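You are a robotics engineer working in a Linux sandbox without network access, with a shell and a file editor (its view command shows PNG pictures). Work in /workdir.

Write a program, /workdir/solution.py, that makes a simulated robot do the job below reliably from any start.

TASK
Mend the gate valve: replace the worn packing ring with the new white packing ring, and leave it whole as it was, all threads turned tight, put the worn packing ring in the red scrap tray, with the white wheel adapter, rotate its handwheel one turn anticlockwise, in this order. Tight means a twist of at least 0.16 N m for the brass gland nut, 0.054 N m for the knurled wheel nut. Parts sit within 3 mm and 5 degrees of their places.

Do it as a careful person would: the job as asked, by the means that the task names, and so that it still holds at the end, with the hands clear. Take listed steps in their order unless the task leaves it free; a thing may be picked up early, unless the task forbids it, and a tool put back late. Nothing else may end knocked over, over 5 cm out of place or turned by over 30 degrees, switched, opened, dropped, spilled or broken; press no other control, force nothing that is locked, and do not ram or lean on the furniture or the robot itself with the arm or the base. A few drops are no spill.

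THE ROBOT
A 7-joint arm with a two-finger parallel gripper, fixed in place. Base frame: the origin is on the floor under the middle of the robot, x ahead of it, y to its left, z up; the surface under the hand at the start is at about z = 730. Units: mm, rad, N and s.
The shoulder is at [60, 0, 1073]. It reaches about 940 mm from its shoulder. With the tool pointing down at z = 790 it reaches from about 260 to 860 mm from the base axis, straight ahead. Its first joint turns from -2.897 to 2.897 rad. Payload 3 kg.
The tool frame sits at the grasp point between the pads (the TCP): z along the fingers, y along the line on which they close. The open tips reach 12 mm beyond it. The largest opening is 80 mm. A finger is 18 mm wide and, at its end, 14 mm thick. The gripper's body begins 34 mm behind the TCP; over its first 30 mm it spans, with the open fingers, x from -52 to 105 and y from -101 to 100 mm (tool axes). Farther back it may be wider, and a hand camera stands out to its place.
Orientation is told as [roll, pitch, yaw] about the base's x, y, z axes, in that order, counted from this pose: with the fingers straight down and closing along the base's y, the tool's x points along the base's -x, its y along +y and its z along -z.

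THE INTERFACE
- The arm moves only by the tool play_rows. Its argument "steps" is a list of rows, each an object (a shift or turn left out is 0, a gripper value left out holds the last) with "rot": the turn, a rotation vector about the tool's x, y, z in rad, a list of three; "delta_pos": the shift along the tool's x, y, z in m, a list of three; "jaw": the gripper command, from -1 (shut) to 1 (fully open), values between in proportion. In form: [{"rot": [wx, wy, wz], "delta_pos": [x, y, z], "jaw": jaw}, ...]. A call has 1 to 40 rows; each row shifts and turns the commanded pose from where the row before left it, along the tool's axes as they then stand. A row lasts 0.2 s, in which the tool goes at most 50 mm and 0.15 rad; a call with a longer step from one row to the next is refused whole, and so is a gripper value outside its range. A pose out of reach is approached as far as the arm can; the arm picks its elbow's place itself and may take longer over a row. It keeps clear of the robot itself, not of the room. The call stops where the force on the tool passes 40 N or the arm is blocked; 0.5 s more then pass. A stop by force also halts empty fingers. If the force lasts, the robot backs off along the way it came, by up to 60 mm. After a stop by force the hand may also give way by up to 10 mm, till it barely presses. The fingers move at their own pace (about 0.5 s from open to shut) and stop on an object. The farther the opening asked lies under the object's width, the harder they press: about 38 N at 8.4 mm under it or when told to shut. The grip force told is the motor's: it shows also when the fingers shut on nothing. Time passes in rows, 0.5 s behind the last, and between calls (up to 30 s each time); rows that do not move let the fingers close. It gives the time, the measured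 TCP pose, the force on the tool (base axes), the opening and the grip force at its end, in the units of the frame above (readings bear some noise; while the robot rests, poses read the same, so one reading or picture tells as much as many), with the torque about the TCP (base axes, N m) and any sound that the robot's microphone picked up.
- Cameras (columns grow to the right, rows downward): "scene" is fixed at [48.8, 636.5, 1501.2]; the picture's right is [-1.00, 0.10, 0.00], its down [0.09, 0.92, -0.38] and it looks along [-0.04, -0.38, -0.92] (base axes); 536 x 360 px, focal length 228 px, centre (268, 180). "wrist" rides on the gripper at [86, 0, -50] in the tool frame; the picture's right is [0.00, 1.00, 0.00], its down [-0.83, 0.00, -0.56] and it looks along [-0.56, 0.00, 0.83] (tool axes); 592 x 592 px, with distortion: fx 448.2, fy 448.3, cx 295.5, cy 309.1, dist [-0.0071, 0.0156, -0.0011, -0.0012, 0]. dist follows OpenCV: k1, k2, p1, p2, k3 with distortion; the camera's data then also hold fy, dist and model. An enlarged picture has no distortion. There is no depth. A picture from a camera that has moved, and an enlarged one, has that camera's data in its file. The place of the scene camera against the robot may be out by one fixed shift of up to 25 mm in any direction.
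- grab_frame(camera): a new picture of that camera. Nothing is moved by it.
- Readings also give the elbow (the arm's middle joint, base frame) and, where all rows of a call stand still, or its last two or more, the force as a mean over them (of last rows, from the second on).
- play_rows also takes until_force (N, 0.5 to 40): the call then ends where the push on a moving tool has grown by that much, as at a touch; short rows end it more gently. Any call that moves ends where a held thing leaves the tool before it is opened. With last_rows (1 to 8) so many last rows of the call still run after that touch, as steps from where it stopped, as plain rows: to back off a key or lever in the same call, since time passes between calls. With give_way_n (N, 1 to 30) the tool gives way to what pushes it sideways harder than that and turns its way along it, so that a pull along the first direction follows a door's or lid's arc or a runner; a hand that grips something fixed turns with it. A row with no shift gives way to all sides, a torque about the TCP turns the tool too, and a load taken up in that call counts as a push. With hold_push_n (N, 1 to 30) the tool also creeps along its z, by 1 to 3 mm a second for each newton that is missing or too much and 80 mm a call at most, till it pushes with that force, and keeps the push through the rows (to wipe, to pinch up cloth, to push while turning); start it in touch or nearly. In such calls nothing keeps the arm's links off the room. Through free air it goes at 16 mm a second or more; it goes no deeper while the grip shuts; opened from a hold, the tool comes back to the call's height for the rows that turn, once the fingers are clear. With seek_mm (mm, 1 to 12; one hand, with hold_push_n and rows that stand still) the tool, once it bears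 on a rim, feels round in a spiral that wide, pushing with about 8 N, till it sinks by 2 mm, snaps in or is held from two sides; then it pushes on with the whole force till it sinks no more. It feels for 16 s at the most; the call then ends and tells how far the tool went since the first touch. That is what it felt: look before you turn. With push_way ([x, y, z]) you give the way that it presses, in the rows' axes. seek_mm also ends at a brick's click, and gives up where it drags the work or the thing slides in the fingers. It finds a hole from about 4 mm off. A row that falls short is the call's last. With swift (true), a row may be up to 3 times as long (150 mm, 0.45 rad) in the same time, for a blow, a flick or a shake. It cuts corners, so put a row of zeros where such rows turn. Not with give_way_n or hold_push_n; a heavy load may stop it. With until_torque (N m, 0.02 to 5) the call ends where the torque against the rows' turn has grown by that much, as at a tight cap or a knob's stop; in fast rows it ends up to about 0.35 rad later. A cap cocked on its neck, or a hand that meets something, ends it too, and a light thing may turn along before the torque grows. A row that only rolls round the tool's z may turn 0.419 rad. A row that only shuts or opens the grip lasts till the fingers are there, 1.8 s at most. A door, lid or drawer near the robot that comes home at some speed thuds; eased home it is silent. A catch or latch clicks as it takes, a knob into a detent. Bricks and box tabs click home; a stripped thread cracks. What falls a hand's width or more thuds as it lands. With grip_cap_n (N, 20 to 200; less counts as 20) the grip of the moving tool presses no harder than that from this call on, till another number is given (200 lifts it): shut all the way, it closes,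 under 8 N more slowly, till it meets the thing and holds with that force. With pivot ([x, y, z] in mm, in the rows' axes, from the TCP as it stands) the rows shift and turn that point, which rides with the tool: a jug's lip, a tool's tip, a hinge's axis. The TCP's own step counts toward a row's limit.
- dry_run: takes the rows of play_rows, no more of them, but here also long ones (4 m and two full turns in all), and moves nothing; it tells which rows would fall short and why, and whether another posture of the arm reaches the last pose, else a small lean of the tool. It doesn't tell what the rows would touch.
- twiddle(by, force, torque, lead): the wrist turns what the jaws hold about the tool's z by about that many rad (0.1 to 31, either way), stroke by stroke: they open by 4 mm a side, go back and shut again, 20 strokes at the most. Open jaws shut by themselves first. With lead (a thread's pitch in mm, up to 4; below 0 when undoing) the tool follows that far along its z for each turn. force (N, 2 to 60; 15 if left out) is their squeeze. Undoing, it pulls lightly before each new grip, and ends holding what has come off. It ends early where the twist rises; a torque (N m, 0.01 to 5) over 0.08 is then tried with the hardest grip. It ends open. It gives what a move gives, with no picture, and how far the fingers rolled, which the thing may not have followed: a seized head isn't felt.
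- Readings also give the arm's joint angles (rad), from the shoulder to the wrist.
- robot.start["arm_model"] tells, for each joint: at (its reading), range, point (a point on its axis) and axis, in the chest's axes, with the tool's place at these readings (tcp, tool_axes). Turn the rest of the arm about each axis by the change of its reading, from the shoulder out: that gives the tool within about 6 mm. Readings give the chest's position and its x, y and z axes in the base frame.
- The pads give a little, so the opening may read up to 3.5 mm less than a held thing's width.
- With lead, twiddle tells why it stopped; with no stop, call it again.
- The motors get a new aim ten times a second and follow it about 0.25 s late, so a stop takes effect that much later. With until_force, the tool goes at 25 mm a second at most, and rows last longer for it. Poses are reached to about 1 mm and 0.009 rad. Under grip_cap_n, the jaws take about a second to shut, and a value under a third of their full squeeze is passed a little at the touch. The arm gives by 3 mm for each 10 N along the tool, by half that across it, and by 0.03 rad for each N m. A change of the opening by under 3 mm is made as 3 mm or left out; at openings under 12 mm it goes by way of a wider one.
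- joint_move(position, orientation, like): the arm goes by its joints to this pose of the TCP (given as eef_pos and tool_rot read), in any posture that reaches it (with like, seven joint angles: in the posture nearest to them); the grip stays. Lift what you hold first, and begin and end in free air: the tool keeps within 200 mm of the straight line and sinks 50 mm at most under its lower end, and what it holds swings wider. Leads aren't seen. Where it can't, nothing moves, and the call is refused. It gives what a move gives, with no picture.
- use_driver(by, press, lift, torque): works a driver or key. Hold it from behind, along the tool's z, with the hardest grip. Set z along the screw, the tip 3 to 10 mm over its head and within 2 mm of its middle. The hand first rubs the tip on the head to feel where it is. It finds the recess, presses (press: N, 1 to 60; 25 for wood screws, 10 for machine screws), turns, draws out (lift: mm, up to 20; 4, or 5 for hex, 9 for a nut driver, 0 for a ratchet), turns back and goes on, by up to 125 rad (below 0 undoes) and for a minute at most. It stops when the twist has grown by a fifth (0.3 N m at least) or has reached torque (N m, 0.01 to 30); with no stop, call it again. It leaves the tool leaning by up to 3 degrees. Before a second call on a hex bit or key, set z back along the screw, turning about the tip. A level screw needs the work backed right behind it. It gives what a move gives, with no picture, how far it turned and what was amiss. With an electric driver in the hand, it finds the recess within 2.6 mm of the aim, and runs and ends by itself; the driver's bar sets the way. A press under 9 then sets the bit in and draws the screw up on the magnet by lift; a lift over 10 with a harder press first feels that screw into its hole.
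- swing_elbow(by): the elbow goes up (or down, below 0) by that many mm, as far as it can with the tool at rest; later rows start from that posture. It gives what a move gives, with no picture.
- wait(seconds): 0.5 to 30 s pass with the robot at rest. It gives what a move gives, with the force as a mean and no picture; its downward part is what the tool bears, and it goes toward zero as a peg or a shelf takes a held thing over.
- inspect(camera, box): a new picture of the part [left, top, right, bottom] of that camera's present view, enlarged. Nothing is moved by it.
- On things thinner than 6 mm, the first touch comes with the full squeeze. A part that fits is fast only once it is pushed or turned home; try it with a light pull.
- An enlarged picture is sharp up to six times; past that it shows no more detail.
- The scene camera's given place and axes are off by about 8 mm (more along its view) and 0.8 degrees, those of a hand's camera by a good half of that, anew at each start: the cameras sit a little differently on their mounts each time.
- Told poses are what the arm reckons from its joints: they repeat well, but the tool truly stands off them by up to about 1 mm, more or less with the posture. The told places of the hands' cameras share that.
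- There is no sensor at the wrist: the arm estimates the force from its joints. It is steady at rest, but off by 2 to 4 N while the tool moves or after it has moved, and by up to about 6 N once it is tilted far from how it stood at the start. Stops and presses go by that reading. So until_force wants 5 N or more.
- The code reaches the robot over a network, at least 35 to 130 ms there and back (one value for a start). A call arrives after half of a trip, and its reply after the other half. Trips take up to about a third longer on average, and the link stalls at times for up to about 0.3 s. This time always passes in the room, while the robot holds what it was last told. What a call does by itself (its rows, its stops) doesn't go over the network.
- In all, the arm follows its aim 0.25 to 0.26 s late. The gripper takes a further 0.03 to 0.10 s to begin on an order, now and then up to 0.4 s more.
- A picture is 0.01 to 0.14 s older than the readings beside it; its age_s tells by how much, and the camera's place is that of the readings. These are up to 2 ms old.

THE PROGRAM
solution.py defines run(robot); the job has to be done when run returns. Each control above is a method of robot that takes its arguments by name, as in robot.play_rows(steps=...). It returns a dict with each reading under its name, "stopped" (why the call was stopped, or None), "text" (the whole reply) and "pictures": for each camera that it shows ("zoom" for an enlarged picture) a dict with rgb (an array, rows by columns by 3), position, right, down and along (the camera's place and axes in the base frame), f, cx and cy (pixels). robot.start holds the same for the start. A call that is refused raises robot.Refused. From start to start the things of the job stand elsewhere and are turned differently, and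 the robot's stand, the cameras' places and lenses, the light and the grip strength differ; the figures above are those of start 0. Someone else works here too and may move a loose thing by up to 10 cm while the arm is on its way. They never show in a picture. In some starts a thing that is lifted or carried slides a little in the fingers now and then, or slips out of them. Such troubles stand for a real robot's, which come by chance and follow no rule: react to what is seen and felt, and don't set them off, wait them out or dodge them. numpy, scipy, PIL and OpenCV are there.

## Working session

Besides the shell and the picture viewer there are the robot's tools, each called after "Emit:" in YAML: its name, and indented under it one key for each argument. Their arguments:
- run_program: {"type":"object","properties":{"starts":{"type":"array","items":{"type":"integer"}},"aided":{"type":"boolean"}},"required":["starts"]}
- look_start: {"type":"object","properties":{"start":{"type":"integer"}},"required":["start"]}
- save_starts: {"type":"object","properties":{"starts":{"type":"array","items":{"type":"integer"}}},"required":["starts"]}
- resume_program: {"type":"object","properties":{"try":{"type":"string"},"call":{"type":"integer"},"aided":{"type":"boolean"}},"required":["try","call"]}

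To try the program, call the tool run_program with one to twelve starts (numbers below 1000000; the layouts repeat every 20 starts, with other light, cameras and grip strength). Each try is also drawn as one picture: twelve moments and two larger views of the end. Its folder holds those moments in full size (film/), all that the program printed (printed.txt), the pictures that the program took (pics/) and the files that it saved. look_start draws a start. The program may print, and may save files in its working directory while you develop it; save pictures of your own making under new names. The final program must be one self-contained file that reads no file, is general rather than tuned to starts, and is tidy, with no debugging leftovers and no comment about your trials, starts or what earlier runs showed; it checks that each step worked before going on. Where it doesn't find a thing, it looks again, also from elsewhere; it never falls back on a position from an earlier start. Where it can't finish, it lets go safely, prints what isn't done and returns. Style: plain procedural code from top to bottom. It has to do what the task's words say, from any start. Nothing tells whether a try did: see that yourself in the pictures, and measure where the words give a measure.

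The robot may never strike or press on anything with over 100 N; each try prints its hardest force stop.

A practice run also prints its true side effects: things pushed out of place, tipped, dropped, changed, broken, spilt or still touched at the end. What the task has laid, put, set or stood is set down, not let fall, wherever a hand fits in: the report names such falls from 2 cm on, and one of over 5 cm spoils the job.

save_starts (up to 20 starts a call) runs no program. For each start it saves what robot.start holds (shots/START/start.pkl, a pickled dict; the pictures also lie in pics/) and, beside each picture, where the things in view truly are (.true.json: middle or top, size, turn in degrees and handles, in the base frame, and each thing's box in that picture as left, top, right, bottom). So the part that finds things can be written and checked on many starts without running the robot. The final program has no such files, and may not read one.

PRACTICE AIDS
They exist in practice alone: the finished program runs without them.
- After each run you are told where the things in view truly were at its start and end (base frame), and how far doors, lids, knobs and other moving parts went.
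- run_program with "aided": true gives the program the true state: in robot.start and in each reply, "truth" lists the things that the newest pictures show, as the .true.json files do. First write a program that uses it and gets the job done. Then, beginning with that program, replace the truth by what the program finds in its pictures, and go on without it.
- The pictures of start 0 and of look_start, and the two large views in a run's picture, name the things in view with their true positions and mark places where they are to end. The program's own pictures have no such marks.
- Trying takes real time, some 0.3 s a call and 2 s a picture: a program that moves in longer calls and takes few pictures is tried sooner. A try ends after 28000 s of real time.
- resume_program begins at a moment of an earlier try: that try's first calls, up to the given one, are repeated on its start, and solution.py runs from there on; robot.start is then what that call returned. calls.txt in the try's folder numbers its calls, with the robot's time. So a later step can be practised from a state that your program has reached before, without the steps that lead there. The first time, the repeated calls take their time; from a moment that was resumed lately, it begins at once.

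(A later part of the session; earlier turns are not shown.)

Emit:
run_program:
  starts: [20,21,22,23,24,25,26,27,29,30,31,36]
  aided: true

```text
start 20: the program ran to its end; ended at 924 s after 675 calls; force stops 0; side effects: none; picture: runs/029_start20/film.png
truly, at the start (base frame, mm): white packing ring middle [187.0, 612.0, 748.0], turned -45.0 degrees; brass gland nut middle [364.0, 407.0, 824.0], turned -45.0 degrees; red practice handwheel middle [364.0, 407.0, 855.0], turned -45.0 degrees; knurled wheel nut middle [364.0, 407.0, 866.0], turned -45.0 degrees; red scrap tray top [324.0, 624.0, 734.0], turned 4.0 degrees; white wheel adapter middle [579.0, 438.0, 760.0], turned 123.0 degrees
truly, at the end (base frame, mm): brass gland nut middle [364.0, 407.0, 824.0], turned 6.0 degrees; red practice handwheel middle [364.0, 407.0, 855.0], turned -43.0 degrees; knurled wheel nut middle [364.0, 407.0, 866.0], turned -177.0 degrees; worn packing ring middle [323.0, 624.0, 738.0], turned 75.0 degrees; red scrap tray top [324.0, 624.0, 734.0], turned 4.0 degrees; white wheel adapter middle [579.0, 439.0, 760.0], turned 123.0 degrees; brass valve stem middle [364.0, 407.0, 839.0], turned to 362.0 degrees (shut 0.0, open 1440.0); red scrap tray middle [324.0, 624.0, 743.0], turned 4.0 degrees; leaflet middle [579.0, 699.0, 863.0], turned -52.0 degrees
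truly, parts that move: brass valve stem turns from 0 (shut) to 1440 (open) degrees: -0 at the start, -0 to 362 on the way, 362 at the end; blue kit box inner wall turns from 90 (shut) to 0 (open) degrees: 0 at the start, 0 to 0 on the way, 0 at the end; blue kit box front wall turns from 90 (shut) to 0 (open) degrees: -0 at the start, -0 to -0 on the way, -0 at the end; blue kit box left front ear turns from 90 (shut) to 0 (open) degrees: 0 at the start, 0 to 0 on the way, 0 at the end; blue kit box right front ear turns from 90 (shut) to 0 (open) degrees: 0 at the start, 0 to 0 on the way, 0 at the end
Trouble with 'put the handwheel on': the arm fell short of its aim (out of reach).
DONE sim 924.4 calls 675 real 1189

start 21: the program ran to its end; ended at 979 s after 721 calls; force stops 0; side effects: none; picture: runs/029_start21/film.png
truly, at the start (base frame, mm): white packing ring middle [465.0, 350.0, 748.0], turned -90.0 degrees; brass gland nut middle [445.0, 80.0, 824.0], turned -90.0 degrees; red practice handwheel middle [445.0, 80.0, 855.0], turned -90.0 degrees; knurled wheel nut middle [445.0, 80.0, 866.0], turned -90.0 degrees; red scrap tray top [576.0, 210.0, 734.0], turned 145.0 degrees; white wheel adapter middle [545.0, 11.0, 760.0], turned 108.0 degrees; brass valve stem middle [445.0, 80.0, 839.0], turned to -0.0 degrees (shut 0.0, open 1440.0); red scrap tray middle [576.0, 210.0, 743.0], turned 145.0 degrees; leaflet middle [787.0, 172.0, 863.0], turned -98.0 degrees
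truly, at the end (base frame, mm): brass gland nut middle [445.0, 80.0, 824.0], turned -34.0 degrees; red practice handwheel middle [445.0, 80.0, 855.0], turned -90.0 degrees; red scrap tray top [576.0, 209.0, 734.0], turned 145.0 degrees; white wheel adapter middle [592.0, -105.0, 923.0], turned 18.0 degrees; leaflet middle [787.0, 172.0, 863.0], turned -98.0 degrees; red scrap tray middle [576.0, 209.0, 743.0], turned 145.0 degrees
truly, parts that move: brass valve stem turns from 0 (shut) to 1440 (open) degrees: -0 at the start, -0 to 0.2 on the way, 0 at the end
Trouble with 'take the wheel nut off': the wheel nut slipped out of the fingers.
Trouble with 'put the handwheel on': the handwheel slipped out of the fingers.
Trouble with 'put the handwheel on': the arm fell short of its aim (out of reach).
Trouble with 'turn the handwheel': the wheel adapter is not seen in the fingers.
Trouble with 'turn the handwheel': the wheel adapter does not keep still in the fingers.
While recovering: there is no room to set the wheel adapter down.
While recovering: there is no room to set the wheel adapter down.
While recovering: there is no room to set the wheel adapter down.
NOT DONE turn the handwheel sim 976.3 calls 721 real 1277

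start 22: the program ran to its end; ended at 977 s after 717 calls; force stops 0; side effects: none; picture: runs/029_start22/film.png
truly, at the start (base frame, mm): red practice handwheel middle [364.0, 548.0, 855.0], turned -45.0 degrees; knurled wheel nut middle [364.0, 548.0, 866.0], turned -45.0 degrees; red scrap tray top [155.0, 586.0, 734.0], turned 147.0 degrees; white wheel adapter middle [597.0, 516.0, 760.0], turned 27.0 degrees
truly, at the end (base frame, mm): brass gland nut middle [364.0, 548.0, 824.0], turned -49.0 degrees; red practice handwheel middle [364.0, 548.0, 855.0], turned -45.0 degrees; knurled wheel nut middle [364.0, 548.0, 866.0], turned 23.0 degrees; red scrap tray top [155.0, 586.0, 734.0], turned 147.0 degrees; brass valve stem middle [364.0, 548.0, 839.0], turned to 360.2 degrees (shut 0.0, open 1440.0); red scrap tray middle [155.0, 586.0, 743.0], turned 147.0 degrees; leaflet middle [554.0, 842.0, 863.0], turned -56.0 degrees
truly, parts that move: brass valve stem turns from 0 (shut) to 1440 (open) degrees: -0 at the start, -0 to 360.2 on the way, 360.2 at the end; blue kit box inner wall turns from 90 (shut) to 0 (open) degrees: 0 at the start, 0 to 0 on the way, 0 at the end; blue kit box wall top turns from 90 (shut) to 0 (open) degrees: 0 at the start, 0 to 0 on the way, 0 at the end; blue kit box front wall turns from 90 (shut) to 0 (open) degrees: -0 at the start, -0 to -0 on the way, -0 at the end; blue kit box right front ear turns from 90 (shut) to 0 (open) degrees: 0 at the start, 0 to 0 on the way, 0 at the end; blue kit box right side turns from 90 (shut) to 0 (open) degrees: 0 at the start, 0 to 0 on the way, 0 at the end
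Trouble with 'put the handwheel on': the arm fell short of its aim (out of reach).
DONE sim 977.0 calls 717 real 1249

start 23: the program ran to its end; ended at 1018 s after 753 calls; force stops 1, the hardest at 40 N; side effects: none; picture: runs/029_start23/film.png
truly, at the start (base frame, mm): white packing ring middle [465.0, 250.0, 748.0], turned -90.0 degrees; brass gland nut middle [445.0, -20.0, 824.0], turned -90.0 degrees; red practice handwheel middle [445.0, -20.0, 855.0], turned -90.0 degrees; knurled wheel nut middle [445.0, -20.0, 866.0], turned -90.0 degrees; red scrap tray top [617.0, 48.0, 734.0], turned 130.0 degrees; white wheel adapter middle [583.0, -197.0, 760.0], turned -97.0 degrees; brass valve stem middle [445.0, -20.0, 839.0], turned to -0.0 degrees (shut 0.0, open 1440.0); red scrap tray middle [617.0, 48.0, 743.0], turned 130.0 degrees; leaflet middle [816.0, -53.0, 863.0], turned -90.0 degrees
truly, at the end (base frame, mm): brass gland nut middle [445.0, -20.0, 824.0], turned 129.0 degrees; red practice handwheel middle [445.0, -20.0, 855.0], turned -91.0 degrees; knurled wheel nut middle [445.0, -20.0, 866.0], turned -20.0 degrees; worn packing ring middle [617.0, 48.0, 738.0], turned 128.0 degrees; red scrap tray top [617.0, 48.0, 734.0], turned 130.0 degrees; white wheel adapter middle [583.0, -197.0, 760.0], turned -97.0 degrees; brass valve stem middle [445.0, -20.0, 839.0], turned to 359.6 degrees (shut 0.0, open 1440.0); red scrap tray middle [617.0, 48.0, 743.0], turned 130.0 degrees; leaflet middle [816.0, -53.0, 863.0], turned -90.0 degrees
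truly, parts that move: brass valve stem turns from 0 (shut) to 1440 (open) degrees: -0 at the start, -0 to 359.6 on the way, 359.6 at the end; blue kit box inner wall turns from 90 (shut) to 0 (open) degrees: 0 at the start, 0 to 0 on the way, 0 at the end; blue kit box wall top turns from 90 (shut) to 0 (open) degrees: 0 at the start, 0 to 0 on the way, 0 at the end; blue kit box right front ear turns from 90 (shut) to 0 (open) degrees: 0 at the start, 0 to 0 on the way, 0 at the end; blue kit box front wall turns from 90 (shut) to 0 (open) degrees: -0 at the start, -0 to -0 on the way, -0 at the end
Trouble with 'put the handwheel on': the arm fell short of its aim (out of reach).
Trouble with 'put the wheel nut on': the wheel nut slipped out of the fingers.
Trouble with 'turn the handwheel': the wheel adapter slipped out of the fingers.
DONE sim 1017.8 calls 753 real 1333

start 24: the program ran to its end; ended at 1059 s after 753 calls; force stops 0; side effects: none; picture: runs/029_start24/film.png
truly, at the start (base frame, mm): white packing ring middle [223.0, 718.0, 748.0], turned -45.0 degrees; brass gland nut middle [400.0, 513.0, 824.0], turned -45.0 degrees; red practice handwheel middle [400.0, 513.0, 855.0], turned -45.0 degrees; knurled wheel nut middle [400.0, 513.0, 866.0], turned -45.0 degrees; red scrap tray top [262.0, 830.0, 734.0], turned 122.0 degrees; white wheel adapter middle [599.0, 523.0, 760.0], turned 27.0 degrees
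truly, at the end (base frame, mm): brass gland nut middle [400.0, 513.0, 824.0], turned -173.0 degrees; red practice handwheel middle [400.0, 513.0, 855.0], turned -46.0 degrees; knurled wheel nut middle [400.0, 513.0, 866.0], turned 2.0 degrees; worn packing ring middle [261.0, 807.0, 738.0], turned 142.0 degrees; red scrap tray top [261.0, 829.0, 734.0], turned 121.0 degrees; white wheel adapter middle [600.0, 524.0, 760.0], turned 27.0 degrees; brass valve stem middle [400.0, 513.0, 839.0], turned to 359.3 degrees (shut 0.0, open 1440.0); leaflet middle [679.0, 736.0, 863.0], turned -49.0 degrees; red scrap tray middle [261.0, 829.0, 743.0], turned 121.0 degrees
truly, parts that move: brass valve stem turns from 0 (shut) to 1440 (open) degrees: -0 at the start, -0 to 359.3 on the way, 359.3 at the end; blue kit box inner wall turns from 90 (shut) to 0 (open) degrees: 0 at the start, 0 to 0 on the way, 0 at the end; blue kit box wall top turns from 90 (shut) to 0 (open) degrees: 0 at the start, 0 to 0 on the way, 0 at the end; blue kit box right front ear turns from 90 (shut) to 0 (open) degrees: 0 at the start, 0 to 0 on the way, 0 at the end; blue kit box front wall turns from 90 (shut) to 0 (open) degrees: -0 at the start, -0 to -0 on the way, -0 at the end; blue kit box left front ear turns from 90 (shut) to 0 (open) degrees: 0 at the start, 0 to 0 on the way, 0 at the end
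Trouble with 'put the handwheel on': the arm fell short of its aim (out of reach).
Trouble with 'turn the handwheel': the wheel adapter slipped out of the fingers.
DONE sim 1059.3 calls 753 real 1326

start 25: the program ran to its end; ended at 1019 s after 776 calls; force stops 1, the hardest at 40 N; side effects: none; picture: runs/029_start25/film.png
truly, at the start (base frame, mm): red practice handwheel middle [329.0, 442.0, 855.0], turned -45.0 degrees; knurled wheel nut middle [329.0, 442.0, 866.0], turned -45.0 degrees; red scrap tray top [347.0, 653.0, 734.0], turned 100.0 degrees; white wheel adapter middle [584.0, 386.0, 760.0], turned -98.0 degrees
truly, at the end (base frame, mm): brass gland nut middle [329.0, 442.0, 824.0], turned -46.0 degrees; red practice handwheel middle [329.0, 442.0, 855.0], turned -44.0 degrees; knurled wheel nut middle [329.0, 442.0, 866.0], turned -7.0 degrees; worn packing ring middle [346.0, 653.0, 738.0], turned -41.0 degrees; red scrap tray top [347.0, 653.0, 734.0], turned 100.0 degrees; white wheel adapter middle [584.0, 388.0, 760.0], turned -98.0 degrees; brass valve stem middle [329.0, 442.0, 839.0], turned to 360.6 degrees (shut 0.0, open 1440.0); red scrap tray middle [347.0, 653.0, 743.0], turned 100.0 degrees; leaflet middle [574.0, 723.0, 863.0], turned -48.0 degrees
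truly, parts that move: brass valve stem turns from 0 (shut) to 1440 (open) degrees: -0 at the start, -0 to 360.6 on the way, 360.6 at the end; blue kit box inner wall turns from 90 (shut) to 0 (open) degrees: 0 at the start, 0 to 0 on the way, 0 at the end; blue kit box wall top turns from 90 (shut) to 0 (open) degrees: 0 at the start, 0 to 0 on the way, 0 at the end; blue kit box front wall turns from 90 (shut) to 0 (open) degrees: -0 at the start, -0 to -0 on the way, -0 at the end; blue kit box right front ear turns from 90 (shut) to 0 (open) degrees: 0 at the start, 0 to 0 on the way, 0 at the end
Trouble with 'put the handwheel on': the arm fell short of its aim (out of reach).
Trouble with 'turn the handwheel': the wheel adapter slipped out of the fingers.
Trouble with 'turn the handwheel': the wheel adapter slipped out of the fingers.
DONE sim 1019.2 calls 776 real 1344

start 26: the program ran to its end; ended at 961 s after 700 calls; force stops 0; side effects: none; picture: runs/029_start26/film.png
truly, at the start (base frame, mm): brass gland nut middle [293.0, 548.0, 824.0], turned -45.0 degrees; red practice handwheel middle [293.0, 548.0, 855.0], turned -45.0 degrees; knurled wheel nut middle [293.0, 548.0, 866.0], turned -45.0 degrees; red scrap tray top [359.0, 687.0, 734.0], turned -78.0 degrees; white wheel adapter middle [456.0, 588.0, 760.0], turned 121.0 degrees; brass valve stem middle [293.0, 548.0, 839.0], turned to -0.0 degrees (shut 0.0, open 1440.0)
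truly, at the end (base frame, mm): brass gland nut middle [293.0, 548.0, 824.0], turned 130.0 degrees; red practice handwheel middle [293.0, 548.0, 855.0], turned -45.0 degrees; knurled wheel nut middle [293.0, 548.0, 866.0], turned 26.0 degrees; red scrap tray top [359.0, 687.0, 734.0], turned -78.0 degrees; white wheel adapter middle [456.0, 589.0, 760.0], turned 121.0 degrees; brass valve stem middle [293.0, 548.0, 839.0], turned to 359.5 degrees (shut 0.0, open 1440.0); red scrap tray middle [359.0, 687.0, 743.0], turned -78.0 degrees; leaflet middle [596.0, 777.0, 863.0], turned -46.0 degrees
truly, parts that move: brass valve stem turns from 0 (shut) to 1440 (open) degrees: -0 at the start, -0 to 359.5 on the way, 359.5 at the end
Trouble with 'put the handwheel on': the arm fell short of its aim (out of reach).
DONE sim 960.9 calls 700 real 1234

start 27: the program ran to its end; ended at 987 s after 721 calls; force stops 0; side effects: none; picture: runs/029_start27/film.png
truly, at the start (base frame, mm): white packing ring middle [187.0, 682.0, 748.0], turned -45.0 degrees; red practice handwheel middle [364.0, 477.0, 855.0], turned -45.0 degrees; knurled wheel nut middle [364.0, 477.0, 866.0], turned -45.0 degrees; red scrap tray top [410.0, 658.0, 734.0], turned -81.0 degrees; white wheel adapter middle [578.0, 357.0, 760.0], turned 130.0 degrees
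truly, at the end (base frame, mm): brass gland nut middle [364.0, 477.0, 824.0], turned -170.0 degrees; red practice handwheel middle [364.0, 477.0, 855.0], turned -46.0 degrees; knurled wheel nut middle [364.0, 477.0, 866.0], turned -20.0 degrees; worn packing ring middle [410.0, 658.0, 738.0], turned -77.0 degrees; red scrap tray top [410.0, 658.0, 734.0], turned -81.0 degrees; white wheel adapter middle [578.0, 356.0, 760.0], turned 130.0 degrees; brass valve stem middle [364.0, 477.0, 839.0], turned to 359.5 degrees (shut 0.0, open 1440.0); red scrap tray middle [410.0, 658.0, 743.0], turned -81.0 degrees; leaflet middle [599.0, 750.0, 863.0], turned -47.0 degrees
truly, parts that move: brass valve stem turns from 0 (shut) to 1440 (open) degrees: -0 at the start, -0 to 359.5 on the way, 359.5 at the end; blue kit box inner wall turns from 90 (shut) to 0 (open) degrees: 0 at the start, 0 to 0 on the way, 0 at the end; blue kit box wall top turns from 90 (shut) to 0 (open) degrees: 0 at the start, 0 to 0 on the way, 0 at the end; blue kit box right front ear turns from 90 (shut) to 0 (open) degrees: 0 at the start, 0 to 0 on the way, 0 at the end; blue kit box front wall turns from 90 (shut) to 0 (open) degrees: -0 at the start, -0 to -0 on the way, -0 at the end; blue kit box left front ear turns from 90 (shut) to 0 (open) degrees: 0 at the start, 0 to 0 on the way, 0 at the end
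Trouble with 'put the handwheel on': the arm fell short of its aim (out of reach).
DONE sim 986.5 calls 721 real 1244

start 29: the program ran to its end; ended at 1041 s after 740 calls; force stops 1, the hardest at 40 N; side effects: none; picture: runs/029_start29/film.png
truly, at the start (base frame, mm): white packing ring middle [187.0, 541.0, 748.0], turned -45.0 degrees; brass gland nut middle [364.0, 336.0, 824.0], turned -45.0 degrees; red practice handwheel middle [364.0, 336.0, 855.0], turned -45.0 degrees; knurled wheel nut middle [364.0, 336.0, 866.0], turned -45.0 degrees; red scrap tray top [341.0, 548.0, 734.0], turned 3.0 degrees; white wheel adapter middle [607.0, 140.0, 760.0], turned 6.0 degrees; red scrap tray middle [341.0, 548.0, 743.0], turned 3.0 degrees
truly, at the end (base frame, mm): red practice handwheel middle [364.0, 336.0, 855.0], turned -44.0 degrees; red scrap tray top [341.0, 548.0, 734.0], turned 3.0 degrees; white wheel adapter middle [510.0, 391.0, 925.0], turned 42.0 degrees; leaflet middle [671.0, 532.0, 863.0], turned -53.0 degrees; red scrap tray middle [341.0, 548.0, 743.0], turned 3.0 degrees
truly, parts that move: brass valve stem turns from 0 (shut) to 1440 (open) degrees: -0 at the start, -0 to 0.1 on the way, 0 at the end; blue kit box inner wall turns from 90 (shut) to 0 (open) degrees: 0 at the start, 0 to 0 on the way, 0 at the end; blue kit box right front ear turns from 90 (shut) to 0 (open) degrees: 0 at the start, 0 to 0 on the way, 0 at the end; blue kit box wall top turns from 90 (shut) to 0 (open) degrees: 0 at the start, 0 to 0 on the way, 0 at the end; blue kit box front wall turns from 90 (shut) to 0 (open) degrees: -0 at the start, -0 to -0 on the way, -0 at the end; blue kit box left front ear turns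 from 90 (shut) to 0 (open) degrees: 0 at the start, 0 to 0 on the way, 0 at the end; blue kit box left side turns from 90 (shut) to 0 (open) degrees: 0 at the start, 0 to 0 on the way, 0 at the end
Trouble with 'put the handwheel on': the arm fell short of its aim (out of reach).
Trouble with 'turn the handwheel': the wheel adapter does not keep still in the fingers.
While recovering: there is no room to set the wheel adapter down.
While recovering: there is no room to set the wheel adapter down.
While recovering: there is no room to set the wheel adapter down.
NOT DONE turn the handwheel sim 1040.4 calls 740 real 1350

start 30: the program ran to its end; ended at 1026 s after 744 calls; force stops 2, the hardest at 40 N; side effects: none; picture: runs/029_start30/film.png
truly, at the start (base frame, mm): white packing ring middle [152.0, 576.0, 748.0], turned -45.0 degrees; brass gland nut middle [329.0, 371.0, 824.0], turned -45.0 degrees; red practice handwheel middle [329.0, 371.0, 855.0], turned -45.0 degrees; knurled wheel nut middle [329.0, 371.0, 866.0], turned -45.0 degrees; red scrap tray top [261.0, 649.0, 734.0], turned -107.0 degrees; white wheel adapter middle [376.0, 505.0, 760.0], turned 100.0 degrees; red scrap tray middle [261.0, 649.0, 743.0], turned -107.0 degrees
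truly, at the end (base frame, mm): brass gland nut middle [329.0, 371.0, 824.0], turned -173.0 degrees; red practice handwheel middle [329.0, 371.0, 855.0], turned -44.0 degrees; knurled wheel nut middle [329.0, 371.0, 866.0], turned -27.0 degrees; worn packing ring middle [260.0, 648.0, 738.0], turned -175.0 degrees; red scrap tray top [261.0, 649.0, 734.0], turned -107.0 degrees; white wheel adapter middle [375.0, 507.0, 760.0], turned 101.0 degrees; brass valve stem middle [329.0, 371.0, 839.0], turned to 360.6 degrees (shut 0.0, open 1440.0); red scrap tray middle [261.0, 649.0, 743.0], turned -107.0 degrees; leaflet middle [597.0, 625.0, 863.0], turned -49.0 degrees
truly, parts that move: brass valve stem turns from 0 (shut) to 1440 (open) degrees: -0 at the start, -0 to 360.6 on the way, 360.6 at the end
Trouble with 'take the gland nut off': the grip on the gland nut missed.
Trouble with 'put the handwheel on': the arm fell short of its aim (out of reach).
DONE sim 1025.8 calls 744 real 1254

start 31: the program ran to its end; ended at 975 s after 787 calls; force stops 2, the hardest at 40 N; side effects: none; picture: runs/029_start31/film.png
truly, at the start (base frame, mm): white packing ring middle [81.0, 647.0, 748.0], turned -45.0 degrees; brass gland nut middle [258.0, 442.0, 824.0], turned -45.0 degrees; red practice handwheel middle [258.0, 442.0, 855.0], turned -45.0 degrees; knurled wheel nut middle [258.0, 442.0, 866.0], turned -45.0 degrees; red scrap tray top [206.0, 643.0, 734.0], turned 129.0 degrees; white wheel adapter middle [563.0, 330.0, 760.0], turned 152.0 degrees; brass valve stem middle [258.0, 442.0, 839.0], turned to -0.0 degrees (shut 0.0, open 1440.0); red scrap tray middle [206.0, 643.0, 743.0], turned 129.0 degrees
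truly, at the end (base frame, mm): brass gland nut middle [258.0, 442.0, 824.0], turned 138.0 degrees; red practice handwheel middle [416.0, 166.0, 735.0], turned 113.0 degrees; knurled wheel nut middle [-13.0, 578.0, 737.0], turned 54.0 degrees; worn packing ring middle [513.0, 172.0, 734.0], turned -121.0 degrees; red scrap tray top [206.0, 643.0, 734.0], turned 129.0 degrees; white wheel adapter middle [563.0, 330.0, 760.0], turned 152.0 degrees; yellow ring carton middle [689.0, 39.0, 739.0], turned 35.0 degrees; blue kit box inner wall middle [775.0, -19.0, 731.0], turned to 0.0 degrees (shut 90.0, open 0.0)
truly, parts that move: brass valve stem turns from 0 (shut) to 1440 (open) degrees: -0 at the start, -0 to 1.1 on the way, 1.1 at the end; blue kit box inner wall turns from 90 (shut) to 0 (open) degrees: 0 at the start, 0 to 0 on the way, 0 at the end; blue kit box wall top turns from 90 (shut) to 0 (open) degrees: 0 at the start, 0 to 0 on the way, 0 at the end; blue kit box right front ear turns from 90 (shut) to 0 (open) degrees: 0 at the start, 0 to 0 on the way, 0 at the end; blue kit box front wall turns from 90 (shut) to 0 (open) degrees: -0 at the start, -0 to -0 on the way, -0 at the end
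Trouble with 'put the handwheel on': the handwheel slipped out of the fingers.
Trouble with 'put the handwheel on': the handwheel slipped out of the fingers.
Trouble with 'put the handwheel on': the arm fell short of its aim (out of reach).
While recovering: the handwheel slipped out of the fingers.
Trouble with 'put the handwheel on': the arm fell short of its aim (stopped in row 2: the force on the tool passed its limit at 40 N (the readings are from after the stop); the commanded pose is now the measured one).
While recovering: the handwheel does not keep still in the fingers.
Trouble with 'put the handwheel on': the handwheel slipped out of the fingers.
Trouble with 'put the handwheel on': the arm fell short of its aim (out of reach).
NOT DONE put the handwheel on sim 974.6 calls 787 real 1300

start 36: the program ran to its end; ended at 968 s after 707 calls; force stops 0; side effects: none; picture: runs/029_start36/film.png
truly, at the start (base frame, mm): white packing ring middle [81.0, 718.0, 748.0], turned -45.0 degrees; brass gland nut middle [258.0, 513.0, 824.0], turned -45.0 degrees; red practice handwheel middle [258.0, 513.0, 855.0], turned -45.0 degrees; knurled wheel nut middle [258.0, 513.0, 866.0], turned -45.0 degrees; red scrap tray top [209.0, 806.0, 734.0], turned 68.0 degrees; white wheel adapter middle [329.0, 586.0, 760.0], turned -75.0 degrees; brass valve stem middle [258.0, 513.0, 839.0], turned to -0.0 degrees (shut 0.0, open 1440.0)
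truly, at the end (base frame, mm): brass gland nut middle [258.0, 513.0, 824.0], turned 140.0 degrees; red practice handwheel middle [258.0, 513.0, 855.0], turned -45.0 degrees; knurled wheel nut middle [258.0, 513.0, 866.0], turned -4.0 degrees; worn packing ring middle [217.0, 783.0, 738.0], turned -165.0 degrees; red scrap tray top [210.0, 805.0, 734.0], turned 69.0 degrees; white wheel adapter middle [330.0, 586.0, 760.0], turned -75.0 degrees; brass valve stem middle [258.0, 513.0, 839.0], turned to 359.0 degrees (shut 0.0, open 1440.0); red scrap tray middle [210.0, 805.0, 743.0], turned 69.0 degrees; leaflet middle [582.0, 691.0, 863.0], turned -48.0 degrees
truly, parts that move: brass valve stem turns from 0 (shut) to 1440 (open) degrees: -0 at the start, -0 to 359 on the way, 359 at the end
Trouble with 'put the handwheel on': the arm fell short of its aim (out of reach).
DONE sim 967.8 calls 707 real 1255
```

```bash
cd /workdir; cat tmp/lg.sh; for s in 20 26; do echo == $s; sed -n '/STEP put the handwheel on/,/STEP put the wheel nut/p' runs/029_start$s/log.txt | cut -c1-250; done
```

```text
#!/bin/bash
# usage: lg.sh rundir from-pattern [to-pattern]
sed -n "/$2/,${3:+/}${3:-\$}${3:+/}p" /workdir/runs/$1*/log.txt | grep "^\[" | grep -v "^\[[0-9]*\] \(park\|set_down\|lift_off\|turn_missing\)" | sed "s/rpy/r/; s/play_rows//; s/stopped in row/row/; s/the force on the tool changed by as much.*/F/; s/or is held from two.*//; s/span \[[^]]*\] [0-9.]*s//; s/('STEM', 0.0)//g; s/('STEM', -0.0)//g; s/  */ /g; s/'//g" | cut -c1-${W:-260}
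== 20
[455] STEP put the handwheel on t 585.9 [ 0.7  0.2  0.2  2.4 -0.1  0.6  0. ]
[455] fetch handwheel
[458] match wheel  score 0.90 [612.14 232.95 735.38] d [ 2.17  0.7  -4.07] rpy [  0.    0.  -97.2] span [8. 4. 0.] 0.4s ('TRUE', [610.0, 233.0], [730.0, 740.0], -97.0, 0) ('STEM', 0.0)
[460] match wheel  score 0.83 [610.03 232.18 739.61] d [-0.56 -0.1   0.15] rpy [  0.    0.  -97.3] span [3. 3. 0.] 0.3s ('TRUE', [610.0, 233.0], [730.0, 740.0], -97.0, 0) ('STEM', 0.0) ('STEM', -0.0) ('STEM', 0.0)
[471]     play_rows {'grip_cap_n': 200} t 602.4 [610.2, 232.4, 743.5] [0.004, -0.002, 0.4] F [2.1, 0.0, 0.8] Tz -0.13 w 48.9     stop: 
[473] thread_on -0.7894020089864616
[480] match wheel HELD score 0.83 [364.54 406.19 883.29] d [-0.19 -0.19  0.04] rpy [  0.5   0.1 -45.5] span [3.   3.   0.12] 0.3s ('TRUE', [364.0, 406.0], [874.0, 884.0], -45.0, 0) ('STEM', 0.0)
[488]     play_rows {'hold_push_n': 25} t 622.8 [364.3, 406.8, 863.6] [0.0, -0.003, 1.304] F [-5.4, -7.5, 25.9] Tz -0.07 w 48.9 snap    stop: 
[490] PRINT Trouble with 'put the handwheel on': the arm fell short of its aim (out of reach).
[490] recover
[495] match wheel  score 0.79 [364.66 407.01 858.86] d [ 0.08  0.23 -1.09] rpy [  0.    0.  -45.7] span [1.5 3.5 0. ] 0.3s ('TRUE', [364.0, 407.0], [850.0, 861.0], -45.0, 0) ('STEM', 0.1)
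[495] STEP put the wheel nut on t 630.1 [ 0.7  0.2  0.2  2.4 -0.1  0.6  0. ]
== 26
[463] STEP put the handwheel on t 614.9 [ 1.3  0.4 -0.2  2.   0.1  0.7 -0.1]
[463] fetch handwheel
[466] match wheel  score 0.91 [559.93 439.44 734.22] d [ 1.72  1.9  -4.53] rpy [  0.    0.  -78.8] span [8. 4. 0.] 0.3s ('TRUE', [559.0, 439.0], [730.0, 740.0], -79.0, 0)
[468] match wheel  score 0.88 [559.08 438.12 738.59] d [ 0.43 -0.18 -0.17] rpy [  0.    0.  -78.8] span [3. 3. 0.] 0.3s ('TRUE', [559.0, 439.0], [730.0, 740.0], -79.0, 0)
[479]     play_rows {'grip_cap_n': 200} t 632.1 [559.4, 438.2, 742.3] [-0.002, -0.002, 0.717] F [0.1, 1.6, -0.2] Tz -0.12 w 49.0     stop: 
[481] thread_on -0.7913409416661665
[488] match wheel HELD score 0.80 [294.35 548.13 882.4 ] d [0.32 0.32 0.14] rpy [  0.2   0.2 -45.8] span [3.   3.   0.12] 0.3s ('TRUE', [294.0, 549.0], [873.0, 884.0], -45.0, 0) ('STEM', 0.0)
[495]     play_rows {'until_force': 7} t 650.5 [293.8, 547.6, 863.8] [0.0, -0.002, 1.312] F [0.6, -0.1, 0.1] Tz 0.07 w 48.6     stop: stopped in row 5: the force on the tool changed by as much a
[497]     play_rows {'hold_push_n': 25} t 654.0 [293.7, 547.1, 862.3] [-0.002, -0.005, 1.312] F [-2.7, -11.0, 23.4] Tz 0.16 w 48.6 snap    stop: 
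[499] PRINT Trouble with 'put the handwheel on': the arm fell short of its aim (out of reach).
[499] recover
[504] match wheel  score 0.73 [294.1  547.48 858.38] d [ 0.43  0.07 -0.87] rpy [  0.   0. -45.] span [1.5 3.5 0. ] 0.3s ('TRUE', [293.0, 548.0], [850.0, 861.0], -45.0, 0) ('STEM', 0.0)
[504] STEP put the wheel nut on t 660.8 [ 1.3  0.4 -0.2  2.   0.1  0.7 -0.1]
```

```bash
cd /workdir && W=230 tmp/lg.sh 029_start31 "STEP put the handwheel on"
```

```text
[506] STEP put the handwheel on t 653.9 [ 1. 0.1 0.2 2.4 -0. 0.6 0. ]
[506] fetch handwheel
[509] match wheel score 0.07 [407.87 171.13 741.18] d [-10.26 4.17 1.61] r [ 0. 0. -48.8] (TRUE, [411.0, 228.0], [730.0, 741.0], -66.0, 0) 
[509] search handwheel
[513] match wheel score 0.74 [413.83 230.13 734.66] d [ 3.4 3.88 -10.91] r [ 0. 0. 54.1] (TRUE, [411.0, 228.0], [730.0, 741.0], -66.0, 0)
[516] match wheel score 0.88 [411.05 229.46 736.31] d [-1.16 0.99 -3.26] r [ 0. 0. 114.1] (TRUE, [411.0, 228.0], [730.0, 741.0], -66.0, 0)
[518] match wheel score 0.87 [412.33 226.96 740.07] d [ 0.8 -1.34 0.5 ] r [ 0. 0. 113.7] (TRUE, [411.0, 228.0], [730.0, 741.0], -66.0, 0) 
[528] {grip_cap_n: 200} t 677.9 [412.0, 227.8, 743.7] [0.0, 0.0, 1.983] F [-1.9, -1.3, -1.2] Tz 0.01 w 48.7 stop: 
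[530] {} t 680.6 [411.8, 227.4, 840.3] [-0.004, 0.002, 1.983] F [-2.9, -1.4, -2.2] Tz -0.02 w 0.0 stop: row 4: the held thing left the tool; the commanded pose is now the measured one
[531] PRINT Trouble with put the handwheel on: the handwheel slipped out of the fingers.
[531] recover
[534] fetch handwheel
[537] match wheel score 0.88 [411.35 232.29 736.73] d [-0.61 5.27 -2.84] r [ 0. 0. 127.1] (TRUE, [411.0, 231.0], [730.0, 741.0], -53.0, 0)
[539] match wheel score 0.87 [412.39 230.53 740.37] d [ 0.64 -0.68 0.8 ] r [ 0. 0. 127.2] (TRUE, [411.0, 231.0], [730.0, 741.0], -53.0, 0) 
[550] {grip_cap_n: 200} t 700.8 [411.6, 231.5, 744.3] [0.002, -0.002, 2.222] F [-3.6, -0.7, -2.3] Tz 0.08 w 48.7 stop: 
[552] thread_on 2.3687072847768893
[553] {} t 706.2 [277.9, 415.4, 902.4] [0.002, 0.0, 2.346] F [-3.0, -1.7, 0.1] Tz 0.02 w 0.0 thud stop: row 8: the held thing left the tool; the commanded pose is now the measured one
[554] PRINT Trouble with put the handwheel on: the handwheel slipped out of the fingers.
[554] recover
[555] fetch handwheel
[558] match wheel score 0.16 [275.48 423.17 740. ] d [-2.8 8.06 0.43] r [ 0. 0. 134.8] (TRUE, [207.0, 247.0], [730.0, 741.0], -168.0, 180)
[558] search handwheel
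[564] match wheel score 0.62 [206.4 247.78 740.31] d [-11.41 -9.42 -5.26] r [ 0. 0. 19.9] (TRUE, [207.0, 247.0], [730.0, 741.0], -168.0, 180)
[566] swing_elbow {by: 300} t 723.1 [206.4, 248.3, 902.5] [0.0, -0.003, 1.395] F [-2.6, -0.8, -1.2] Tz 0.0 w 79.7 [ 0.5 -0.6 0.8 3. 0.7 0.7 -0.8] stop: 
[568] match wheel score 0.86 [208.1 249.9 735.1] d [ 2.09 2.33 -4.47] r [ 0. 0. 11.8] (TRUE, [207.0, 247.0], [730.0, 741.0], -168.0, 180)
[570] swing_elbow {by: 300} t 728.1 [208.0, 249.0, 772.1] [-0.003, -0.004, 1.253] F [-3.5, 0.1, -0.4] Tz -0.02 w 68.5 [-1.2 -0.3 2.6 2.9 1.4 0.2 -1.2] stop: 
[571] match wheel score 0.81 [208.11 248.68 738.45] d [ 0.4 0.48 -1.12] r [ 0. 0. 12.4] (TRUE, [207.0, 247.0], [730.0, 741.0], -168.0, 180)
[575] {grip_cap_n: 200} t 733.7 [207.8, 247.7, 743.8] [-0.003, -0.003, 1.262] F [-2.6, 0.9, -0.6] Tz 0.1 w 48.7 stop: 
[577] thread_on -0.7728853688129038
[580] swing_elbow {by: 300} t 741.8 [258.9, 441.8, 888.2] [0.004, 0.003, 0.276] F [-3.4, -0.3, -2.7] Tz 0.06 w 48.7 [-1. -0.2 2.2 2.4 0.3 0.6 0.6] stop: 
[584] match wheel HELD score 0.75 [258.3 442.24 883.77] d [ 0.52 -0.1 0.2 ] r [ -1.4 1.8 -44.5] (TRUE, [258.0, 442.0], [874.0, 885.0], 136.0, 180) (STEM, 1.1)
[590] match wheel HELD score 0.77 [257.9 442.77 884.08] d [0.03 0.03 0.09] r [ 0. 0. -44.8] (TRUE, [257.0, 443.0], [873.0, 886.0], 136.0, 178) (STEM, 1.1)
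[598] {hold_push_n: 25} t 759.4 [257.8, 441.8, 862.5] [-0.005, -0.037, 0.285] F [-3.3, -3.9, 22.9] Tz 0.14 w 49.0 stop: 
[599] {hold_push_n: 30} t 761.6 [257.9, 441.9, 862.2] [-0.005, -0.037, 0.285] F [-4.0, -5.5, 28.4] Tz 0.14 w 49.0 stop: 
[600] PRINT Trouble with put the handwheel on: the arm fell short of its aim (out of reach).
[600] recover
[604] swing_elbow {by: 300} t 770.4 [418.5, 168.1, 942.6] [-0.014, -0.037, 0.937] F [-2.1, -0.5, -1.3] Tz 0.08 w 49.0 [-2.3 0.3 2.7 2.7 -0.2 0.6 -0.4] stop: 
[606] {} t 772.0 [418.7, 168.4, 839.5] [-0.009, -0.035, 0.939] F [-3.0, -1.0, -0.2] Tz 0.25 w 0.0 thud stop: row 5: the held thing left the tool; the commanded pose is now the measured one
[607] PRINT While recovering: the handwheel slipped out of the fingers.
[610] fetch handwheel
[613] match wheel score 0.88 [419.94 170.19 736.89] d [ 0.76 1.45 -2.68] r [ 0. 0. -6.8] (TRUE, [419.0, 169.0], [730.0, 741.0], 173.0, 180) 
[615] swing_elbow {by: 300} t 782.0 [419.0, 169.8, 772.4] [-0.002, 0.0, 0.93] F [-3.0, -0.7, -0.3] Tz 0.14 w 69.1 [-2.3 -0.3 2.8 2.7 0.6 0.2 -0.9] stop: 
[616] match wheel score 0.80 [420.52 170.78 738.08] d [ 1.24 1.4 -1.49] r [ 0. 0. -6.6] (TRUE, [419.0, 169.0], [730.0, 741.0], 173.0, 180) 
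[627] {grip_cap_n: 200} t 793.1 [419.7, 169.3, 743.3] [0.0, 0.0, 0.928] F [-2.5, -1.9, -1.3] Tz 0.11 w 49.0 stop: 
[629] thread_on -0.7728853688129038
[632] swing_elbow {by: 300} t 801.4 [258.0, 441.8, 887.1] [0.002, 0.004, 0.279] F [-1.3, -0.7, -1.6] Tz -0.03 w 49.0 [-1. -0.2 2.2 2.4 0.3 0.6 0.6] stop: 
[637] match wheel HELD score 0.74 [258.55 441.9 884.3 ] d [ 0.35 -0.33 0.53] r [ -1.7 1.3 -44.3] (TRUE, [258.0, 442.0], [874.0, 885.0], 136.0, 180) (STEM, 1.1)
[644] {hold_push_n: 25} t 814.8 [257.5, 442.2, 861.6] [0.0, -0.033, 0.274] F [-5.0, -9.4, 24.2] Tz 0.21 w 49.0 stop: 
[645] {hold_push_n: 30} t 817.0 [257.7, 442.3, 861.3] [0.0, -0.035, 0.274] F [-6.2, -11.5, 31.0] Tz 0.18 w 48.7 stop: 
[646] {} t 817.9 [257.8, 442.5, 861.1] [-0.003, -0.035, 0.276] F [-4.1, -2.9, 0.3] Tz 0.12 w 49.0 stop: row 2: the force on the tool passed its limit at 40 N (the readings are from after the stop); the commanded pose is now the me
[647] PRINT Trouble with put the handwheel on: the arm fell short of its aim (row 2: the force on the tool passed its limit at 40 N (the readings are from after the stop); the commanded pose is now the measured one).
[647] recover
[651] swing_elbow {by: 300} t 825.8 [417.5, 167.8, 941.9] [-0.005, -0.038, 0.937] F [-2.3, -0.9, -1.2] Tz -0.03 w 49.0 [-2. 0.3 2.4 2.7 -0.4 0.7 -0.2] stop: 
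[654] swing_elbow {by: 300} t 829.0 [417.1, 167.7, 773.8] [-0.001, -0.035, 0.937] F [-2.8, -0.1, -1.6] Tz -0.09 w 49.0 [-2.2 -0.3 2.8 2.7 0.8 0.2 -1.1] stop: 
[658] match wheel HELD score 0.70 [417.4 166.93 772.71] d [-0.43 -0.44 1.1 ] r [-1.8 2.1 -6.9] (TRUE, [418.0, 167.0], [762.0, 773.0], 174.0, 180) 
[660] swing_elbow {by: 300} t 833.5 [418.1, 167.7, 774.0] [-0.021, -0.075, 0.937] F [-2.6, -0.1, -2.1] Tz 0.01 w 49.0 [-2.2 -0.4 2.8 2.6 1. 0.1 -1.3] stop: 
[664] match wheel HELD score 0.67 [419.03 169.47 770.6 ] d [ 1.24 1.99 -0.91] r [-1.5 -1.9 -6.3] (TRUE, [418.0, 168.0], [759.0, 773.0], 174.0, 177) 
[666] swing_elbow {by: 300} t 837.9 [416.4, 165.3, 774.2] [0.019, -0.087, 0.935] F [-1.5, -2.2, -1.4] Tz 0.03 w 49.0 [-2.1 -0.4 2.7 2.6 1.1 0.2 -1.4] stop: 
[668] match wheel HELD score 0.69 [416.25 164.57 772.76] d [-1.6 -2.6 1.32] r [ 0.3 -0.5 -9.2] (TRUE, [417.0, 166.0], [760.0, 774.0], 174.0, 177) 
[670] swing_elbow {by: 300} t 840.8 [418.2, 167.7, 772.9] [0.019, -0.087, 0.983] F [-2.6, -1.0, -3.4] Tz 0.11 w 49.0 [-2. -0.4 2.7 2.6 1.2 0.2 -1.5] stop: 
[674] PRINT While recovering: the handwheel does not keep still in the fingers.
[678] swing_elbow {by: 300} t 849.9 [417.3, 167.3, 942.6] [0.019, -0.091, 0.932] F [-2.6, 0.6, -2.7] Tz 0.04 w 49.0 [ 0. -0.3 0.4 2.8 0.3 0.6 -0.7] stop: 
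[685] match wheel HELD score 0.70 [419.1 168.98 770.4 ] d [ 0.95 1.11 -1.06] r [ 1.6 1. -6.7] (TRUE, [418.0, 169.0], [758.0, 772.0], 174.0, 177) 
[691] match wheel HELD score 0.69 [418.39 168.21 771.31] d [ 0.36 0.66 -0.19] r [ 1.1 0.8 -8.6] (TRUE, [417.0, 167.0], [760.0, 774.0], 171.0, 177) 
[694] {until_force: 6} t 864.3 [417.0, 166.8, 744.4] [0.019, -0.086, 0.876] F [-3.9, -0.2, -1.7] Tz 0.17 w 49.0 stop: row 6: F
[698] fetch handwheel
[701] match wheel score 0.85 [418.78 168.26 735.49] d [ 0.78 0.27 -4.08] r [ 0. 0. -9.7] (TRUE, [417.0, 167.0], [730.0, 740.0], 170.0, 180) 
[703] match wheel score 0.81 [418.27 168.63 738.85] d [ 0.52 1.57 -0.72] r [ 0. 0. -10.2] (TRUE, [417.0, 167.0], [730.0, 740.0], 170.0, 180) 
[711] {grip_cap_n: 200} t 882.4 [417.9, 167.4, 743.5] [0.003, -0.003, 0.873] F [-2.6, -1.5, -0.7] Tz 0.16 w 48.7 stop: 
[713] thread_on -0.7728853688129038
[714] {} t 886.8 [368.7, 250.7, 901.8] [-0.003, -0.001, 0.686] F [-1.4, 0.1, 0.4] Tz 0.07 w 0.0 thud stop: row 4: the held thing left the tool; the commanded pose is now the measured one
[715] PRINT Trouble with put the handwheel on: the handwheel slipped out of the fingers.
[715] recover
[716] fetch handwheel
[719] match wheel score 0.02 [369.06 243.87 734. ] d [ 0.32 -7.49 -5.57] r [ 0. 0. -33.6] (TRUE, [387.0, 219.0], [730.0, 740.0], 163.0, 180)
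[719] search handwheel
[722] swing_elbow {by: 300} t 903.8 [333.8, 222.2, 1023.6] [-0.004, -0.005, 0.688] F [-1.9, -0.2, -1.4] Tz -0.06 w 79.7 [ 0.4 -0.6 0.3 2.7 0.2 1. -0.1] stop: 
[724] match wheel score 0.71 [390.24 220.97 732.78] d [ 4.83 1.66 -12.8 ] r [ 0. 0. 43.3] (TRUE, [387.0, 219.0], [730.0, 740.0], 163.0, 180)
[727] match wheel score 0.85 [386.56 220.63 738.6 ] d [-1.25 0.64 -0.97] r [ 0. 0. -17.] (TRUE, [387.0, 219.0], [730.0, 740.0], 163.0, 180)
[729] match wheel score 0.82 [386.5 220.84 739.53] d [-0.14 0.58 -0.04] r [ 0. 0. -16.] (TRUE, [387.0, 219.0], [730.0, 740.0], 163.0, 180)
[740] {grip_cap_n: 200} t 921.3 [386.7, 220.9, 743.9] [-0.004, 0.005, 1.812] F [-3.3, -0.7, -1.6] Tz -0.02 w 49.9 stop: 
[742] thread_on -0.7728853688129038
[749] match wheel HELD score 0.73 [257.09 441.15 884.63] d [-0.3 -1.19 0.86] r [ -1.5 -0.4 -45.2] (TRUE, [257.0, 441.0], [874.0, 885.0], 135.0, 180) (STEM, 1.1)
[751] match wheel HELD score 0.75 [258.23 443.17 883.1 ] d [ 0.12 0.63 -0.42] r [ -1. -0.9 -43.7] (TRUE, [258.0, 442.0], [873.0, 884.0], 136.0, 180) (STEM, 1.1)
[759] {hold_push_n: 25} t 943.2 [258.0, 442.7, 862.4] [-0.004, -0.005, 1.33] F [-6.7, -10.8, 26.0] Tz 0.05 w 49.0 stop: 
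[760] {hold_push_n: 30} t 945.4 [258.1, 442.7, 862.2] [-0.005, -0.009, 1.33] F [-7.3, -11.6, 28.8] Tz 0.05 w 49.0 stop: 
[761] PRINT Trouble with put the handwheel on: the arm fell short of its aim (out of reach).
[761] recover
[770] match wheel HELD score 0.73 [419.38 168.97 771.54] d [ 1.64 1.61 -0.07] r [ -1.8 -1.4 -65.5] (TRUE, [418.0, 167.0], [762.0, 773.0], 114.0, 180) 
[776] match wheel HELD score 0.74 [417. 167.18 771.76] d [-0.39 0. 0.25] r [ -0.1 -0.9 -67.2] (TRUE, [416.0, 166.0], [761.0, 774.0], 112.0, 178) 
[783] {until_force: 6} t 969.1 [416.6, 166.3, 744.5] [0.003, -0.04, 0.925] F [-3.0, -1.3, -1.4] Tz 0.12 w 49.0 stop: row 7: F
[787] PRINT NOT DONE put the handwheel on sim 974.6 calls 787 real 1300
[787] {: 953, grab_frame: 21, inspect: 119, swing_elbow: 27, wait: 20, twiddle: 113}
```

```bash
cd /workdir && W=230 tmp/lg.sh 029_start29 "STEP turn"; echo; W=230 tmp/lg.sh 029_start21 "STEP turn"
```

```text
[614] STEP turn the handwheel t 882.7 [ 1. 0.3 0.2 1.9 -0.1 0.9 0.1]
[616] match crown score 0.81 [364.88 336.81 856.56] d [ 1.01 0.7 -2.59] r [ 0. 0. 14.1] (TRUE, [364.0, 336.0], [850.0, 861.0], -45.0, 0) 
[616] missing deg 360.17910251914964
[616] fetch wheel adapter
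[619] match adapter score 0.93 [606.34 140.06 790.01] d [ 0.61 1.02 -0.14] r [0. 0. 5.8] (TRUE, [607.0, 140.0], [730.0, 790.0], 6.0, 0)
[621] match adapter score 0.89 [606.8 139.73 790.45] d [ 0.53 -0.32 0.3 ] r [0. 0. 5.9] (TRUE, [607.0, 140.0], [730.0, 790.0], 6.0, 0)
[629] {grip_cap_n: 200} t 899.6 [606.7, 140.1, 778.2] [0.002, -0.004, 0.099] F [-0.3, 0.6, -2.5] Tz 0.0 w 13.8 stop: 
[631] thread_on 0.24546658091740448
[637] match adapter HELD score 0.65 [363.9 337.03 936.85] d [-0.01 0.25 0. ] r [ 0. 0.6 13.4] (TRUE, [363.0, 337.0], [877.0, 937.0], 14.0, 0)
[645] stroke 3.141592653589793
[658] {grip_cap_n: 200} t 944.1 [363.1, 335.5, 896.2] [0.002, 0.0, 0.447] F [-0.3, -0.2, -1.9] Tz 0.01 w 13.6 stop: 
[658] stroke 3.1371319286852772
[673] {grip_cap_n: 200} t 969.9 [363.9, 335.7, 896.0] [0.002, 0.002, 0.444] F [0.0, -0.7, -2.3] Tz -0.08 w 13.6 stop: 
[673] stroke 0.004948621507024242
[676] put_back wheel adapter
[683] match adapter HELD score 0.67 [608.32 138.6 822.11] d [ 1.05 -0.16 0.16] r [0. 1. 6.2] (TRUE, [607.0, 138.0], [763.0, 823.0], 7.0, 0)
[689] match adapter HELD score 0.66 [608.79 140.52 821.3 ] d [ 1.87 0.12 -1.01] r [0.2 4.5 6. ] (TRUE, [606.0, 140.0], [763.0, 823.0], 7.0, 0)
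[695] match adapter HELD score 0.68 [605.25 139.76 823. ] d [-2.82 -0.21 1.58] r [-0.1 -4.1 5.9] (TRUE, [607.0, 140.0], [760.0, 826.0], 6.0, 4)
[700] PRINT Trouble with turn the handwheel: the wheel adapter does not keep still in the fingers.
[700] recover
[714] PRINT While recovering: there is no room to set the wheel adapter down.
[726] PRINT While recovering: there is no room to set the wheel adapter down.
[730] swing_elbow {by: 300} t 1025.3 [235.4, 671.4, 941.5] [-0.002, -0.005, 1.316] F [-0.7, -1.3, -3.7] Tz -0.08 w 13.6 [ 0.9 0.6 0.5 1.6 -0.3 1. 0.2] stop: 
[733] swing_elbow {by: 300} t 1028.0 [210.7, 676.3, 941.7] [-0.004, -0.005, 1.848] F [-0.7, 2.5, -3.7] Tz -0.17 w 13.6 [ 1. 0.6 0.5 1.6 -0.3 1. -0.3] stop: 
[740] PRINT While recovering: there is no room to set the wheel adapter down.
[740] PRINT NOT DONE turn the handwheel sim 1040.4 calls 740 real 1350
[740] {: 932, grab_frame: 45, inspect: 111, swing_elbow: 9, wait: 7, twiddle: 199}

[613] STEP turn the handwheel t 877.8 [ 0.2 0.2 0.2 2.2 -0.1 0.8 0. ]
[615] match crown score 0.82 [445.22 79.87 859.06] d [-0.06 0.02 -0.58] r [ 0. 0. 29.5] (TRUE, [445.0, 80.0], [850.0, 861.0], -90.0, 0) 
[615] missing deg 360.08516805025783
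[615] fetch wheel adapter
[618] match adapter score 0.89 [544.77 11.11 791.56] d [0.14 0.16 0.93] r [ 0. 0. 107.7] (TRUE, [545.0, 11.0], [730.0, 790.0], 108.0, 0)
[620] match adapter score 0.87 [545.24 10.68 791.51] d [ 0.65 -0.98 0.87] r [ 0. 0. 107.7] (TRUE, [545.0, 11.0], [730.0, 790.0], 108.0, 0)
[631] {grip_cap_n: 200} t 897.4 [550.7, -7.0, 778.8] [0.007, -0.002, 1.881] F [-2.1, -0.5, -1.4] Tz -0.01 w 13.6 stop: 
[633] thread_on -0.5317700461225229
[639] match adapter HELD score 0.49 [443.97 80.76 938.91] d [-0.76 0.69 0.72] r [ -0.7 -0. -31.1] (TRUE, [444.0, 80.0], [877.0, 938.0], -31.0, 1)
[640] match adapter HELD score 0.49 [443.88 80.83 938.98] d [-0.85 0.76 0.78] r [ -0.7 -0.2 -31.1] (TRUE, [444.0, 80.0], [877.0, 938.0], -31.0, 1)
[640] PRINT Trouble with turn the handwheel: the wheel adapter is not seen in the fingers.
[640] recover
[649] match adapter HELD score 0.53 [ 589.16 -104.79 823.27] d [-0.98 -0.13 0.77] r [-0.6 0.1 17.4] (TRUE, [589.0, -105.0], [762.0, 822.0], 17.0, 0)
[656] {until_force: 6} t 927.1 [573.0, -110.9, 778.8] [-0.003, -0.002, 0.295] F [-0.1, 0.5, 0.0] Tz 0.16 w 13.6 stop: row 10: F
[660] fetch wheel adapter
[663] match adapter score 0.87 [ 591.17 -105.41 791.4 ] d [ 0.28 -0.03 0.77] r [ 0. 0. 16.9] (TRUE, [591.0, -105.0], [730.0, 790.0], 17.0, 0)
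[665] match adapter score 0.88 [ 591.1 -105.45 791.45] d [-0.45 -0.14 0.82] r [ 0. 0. 16.9] (TRUE, [591.0, -105.0], [730.0, 790.0], 17.0, 0)
[676] {grip_cap_n: 200} t 947.4 [591.5, -105.3, 778.3] [-0.003, 0.0, 0.295] F [0.1, -1.6, -0.5] Tz -0.09 w 13.6 stop: 
[678] put_back wheel adapter
[685] match adapter HELD score 0.57 [545. 14.86 820.92] d [-0.37 2.54 -2.01] r [ 1.1 5.8 106.3] (TRUE, [545.0, 11.0], [762.0, 823.0], 108.0, 0)
[691] match adapter HELD score 0.51 [543.87 11.19 821.3 ] d [-0.95 -0.01 -0.6 ] r [ -2.6 -0.6 109.6] (TRUE, [545.0, 11.0], [759.0, 828.0], 109.0, 6)
[697] match adapter HELD score 0.52 [545.82 12.17 821.38] d [-0.14 0.21 -0.52] r [ 0.2 -0.3 107.6] (TRUE, [546.0, 11.0], [760.0, 828.0], 107.0, 6)
[700] PRINT Trouble with turn the handwheel: the wheel adapter does not keep still in the fingers.
[700] recover
[709] PRINT While recovering: there is no room to set the wheel adapter down.
[715] PRINT While recovering: there is no room to set the wheel adapter down.
[721] PRINT While recovering: there is no room to set the wheel adapter down.
[721] PRINT NOT DONE turn the handwheel sim 976.3 calls 721 real 1277
[721] {: 882, grab_frame: 36, inspect: 104, swing_elbow: 6, wait: 16, twiddle: 197}
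```

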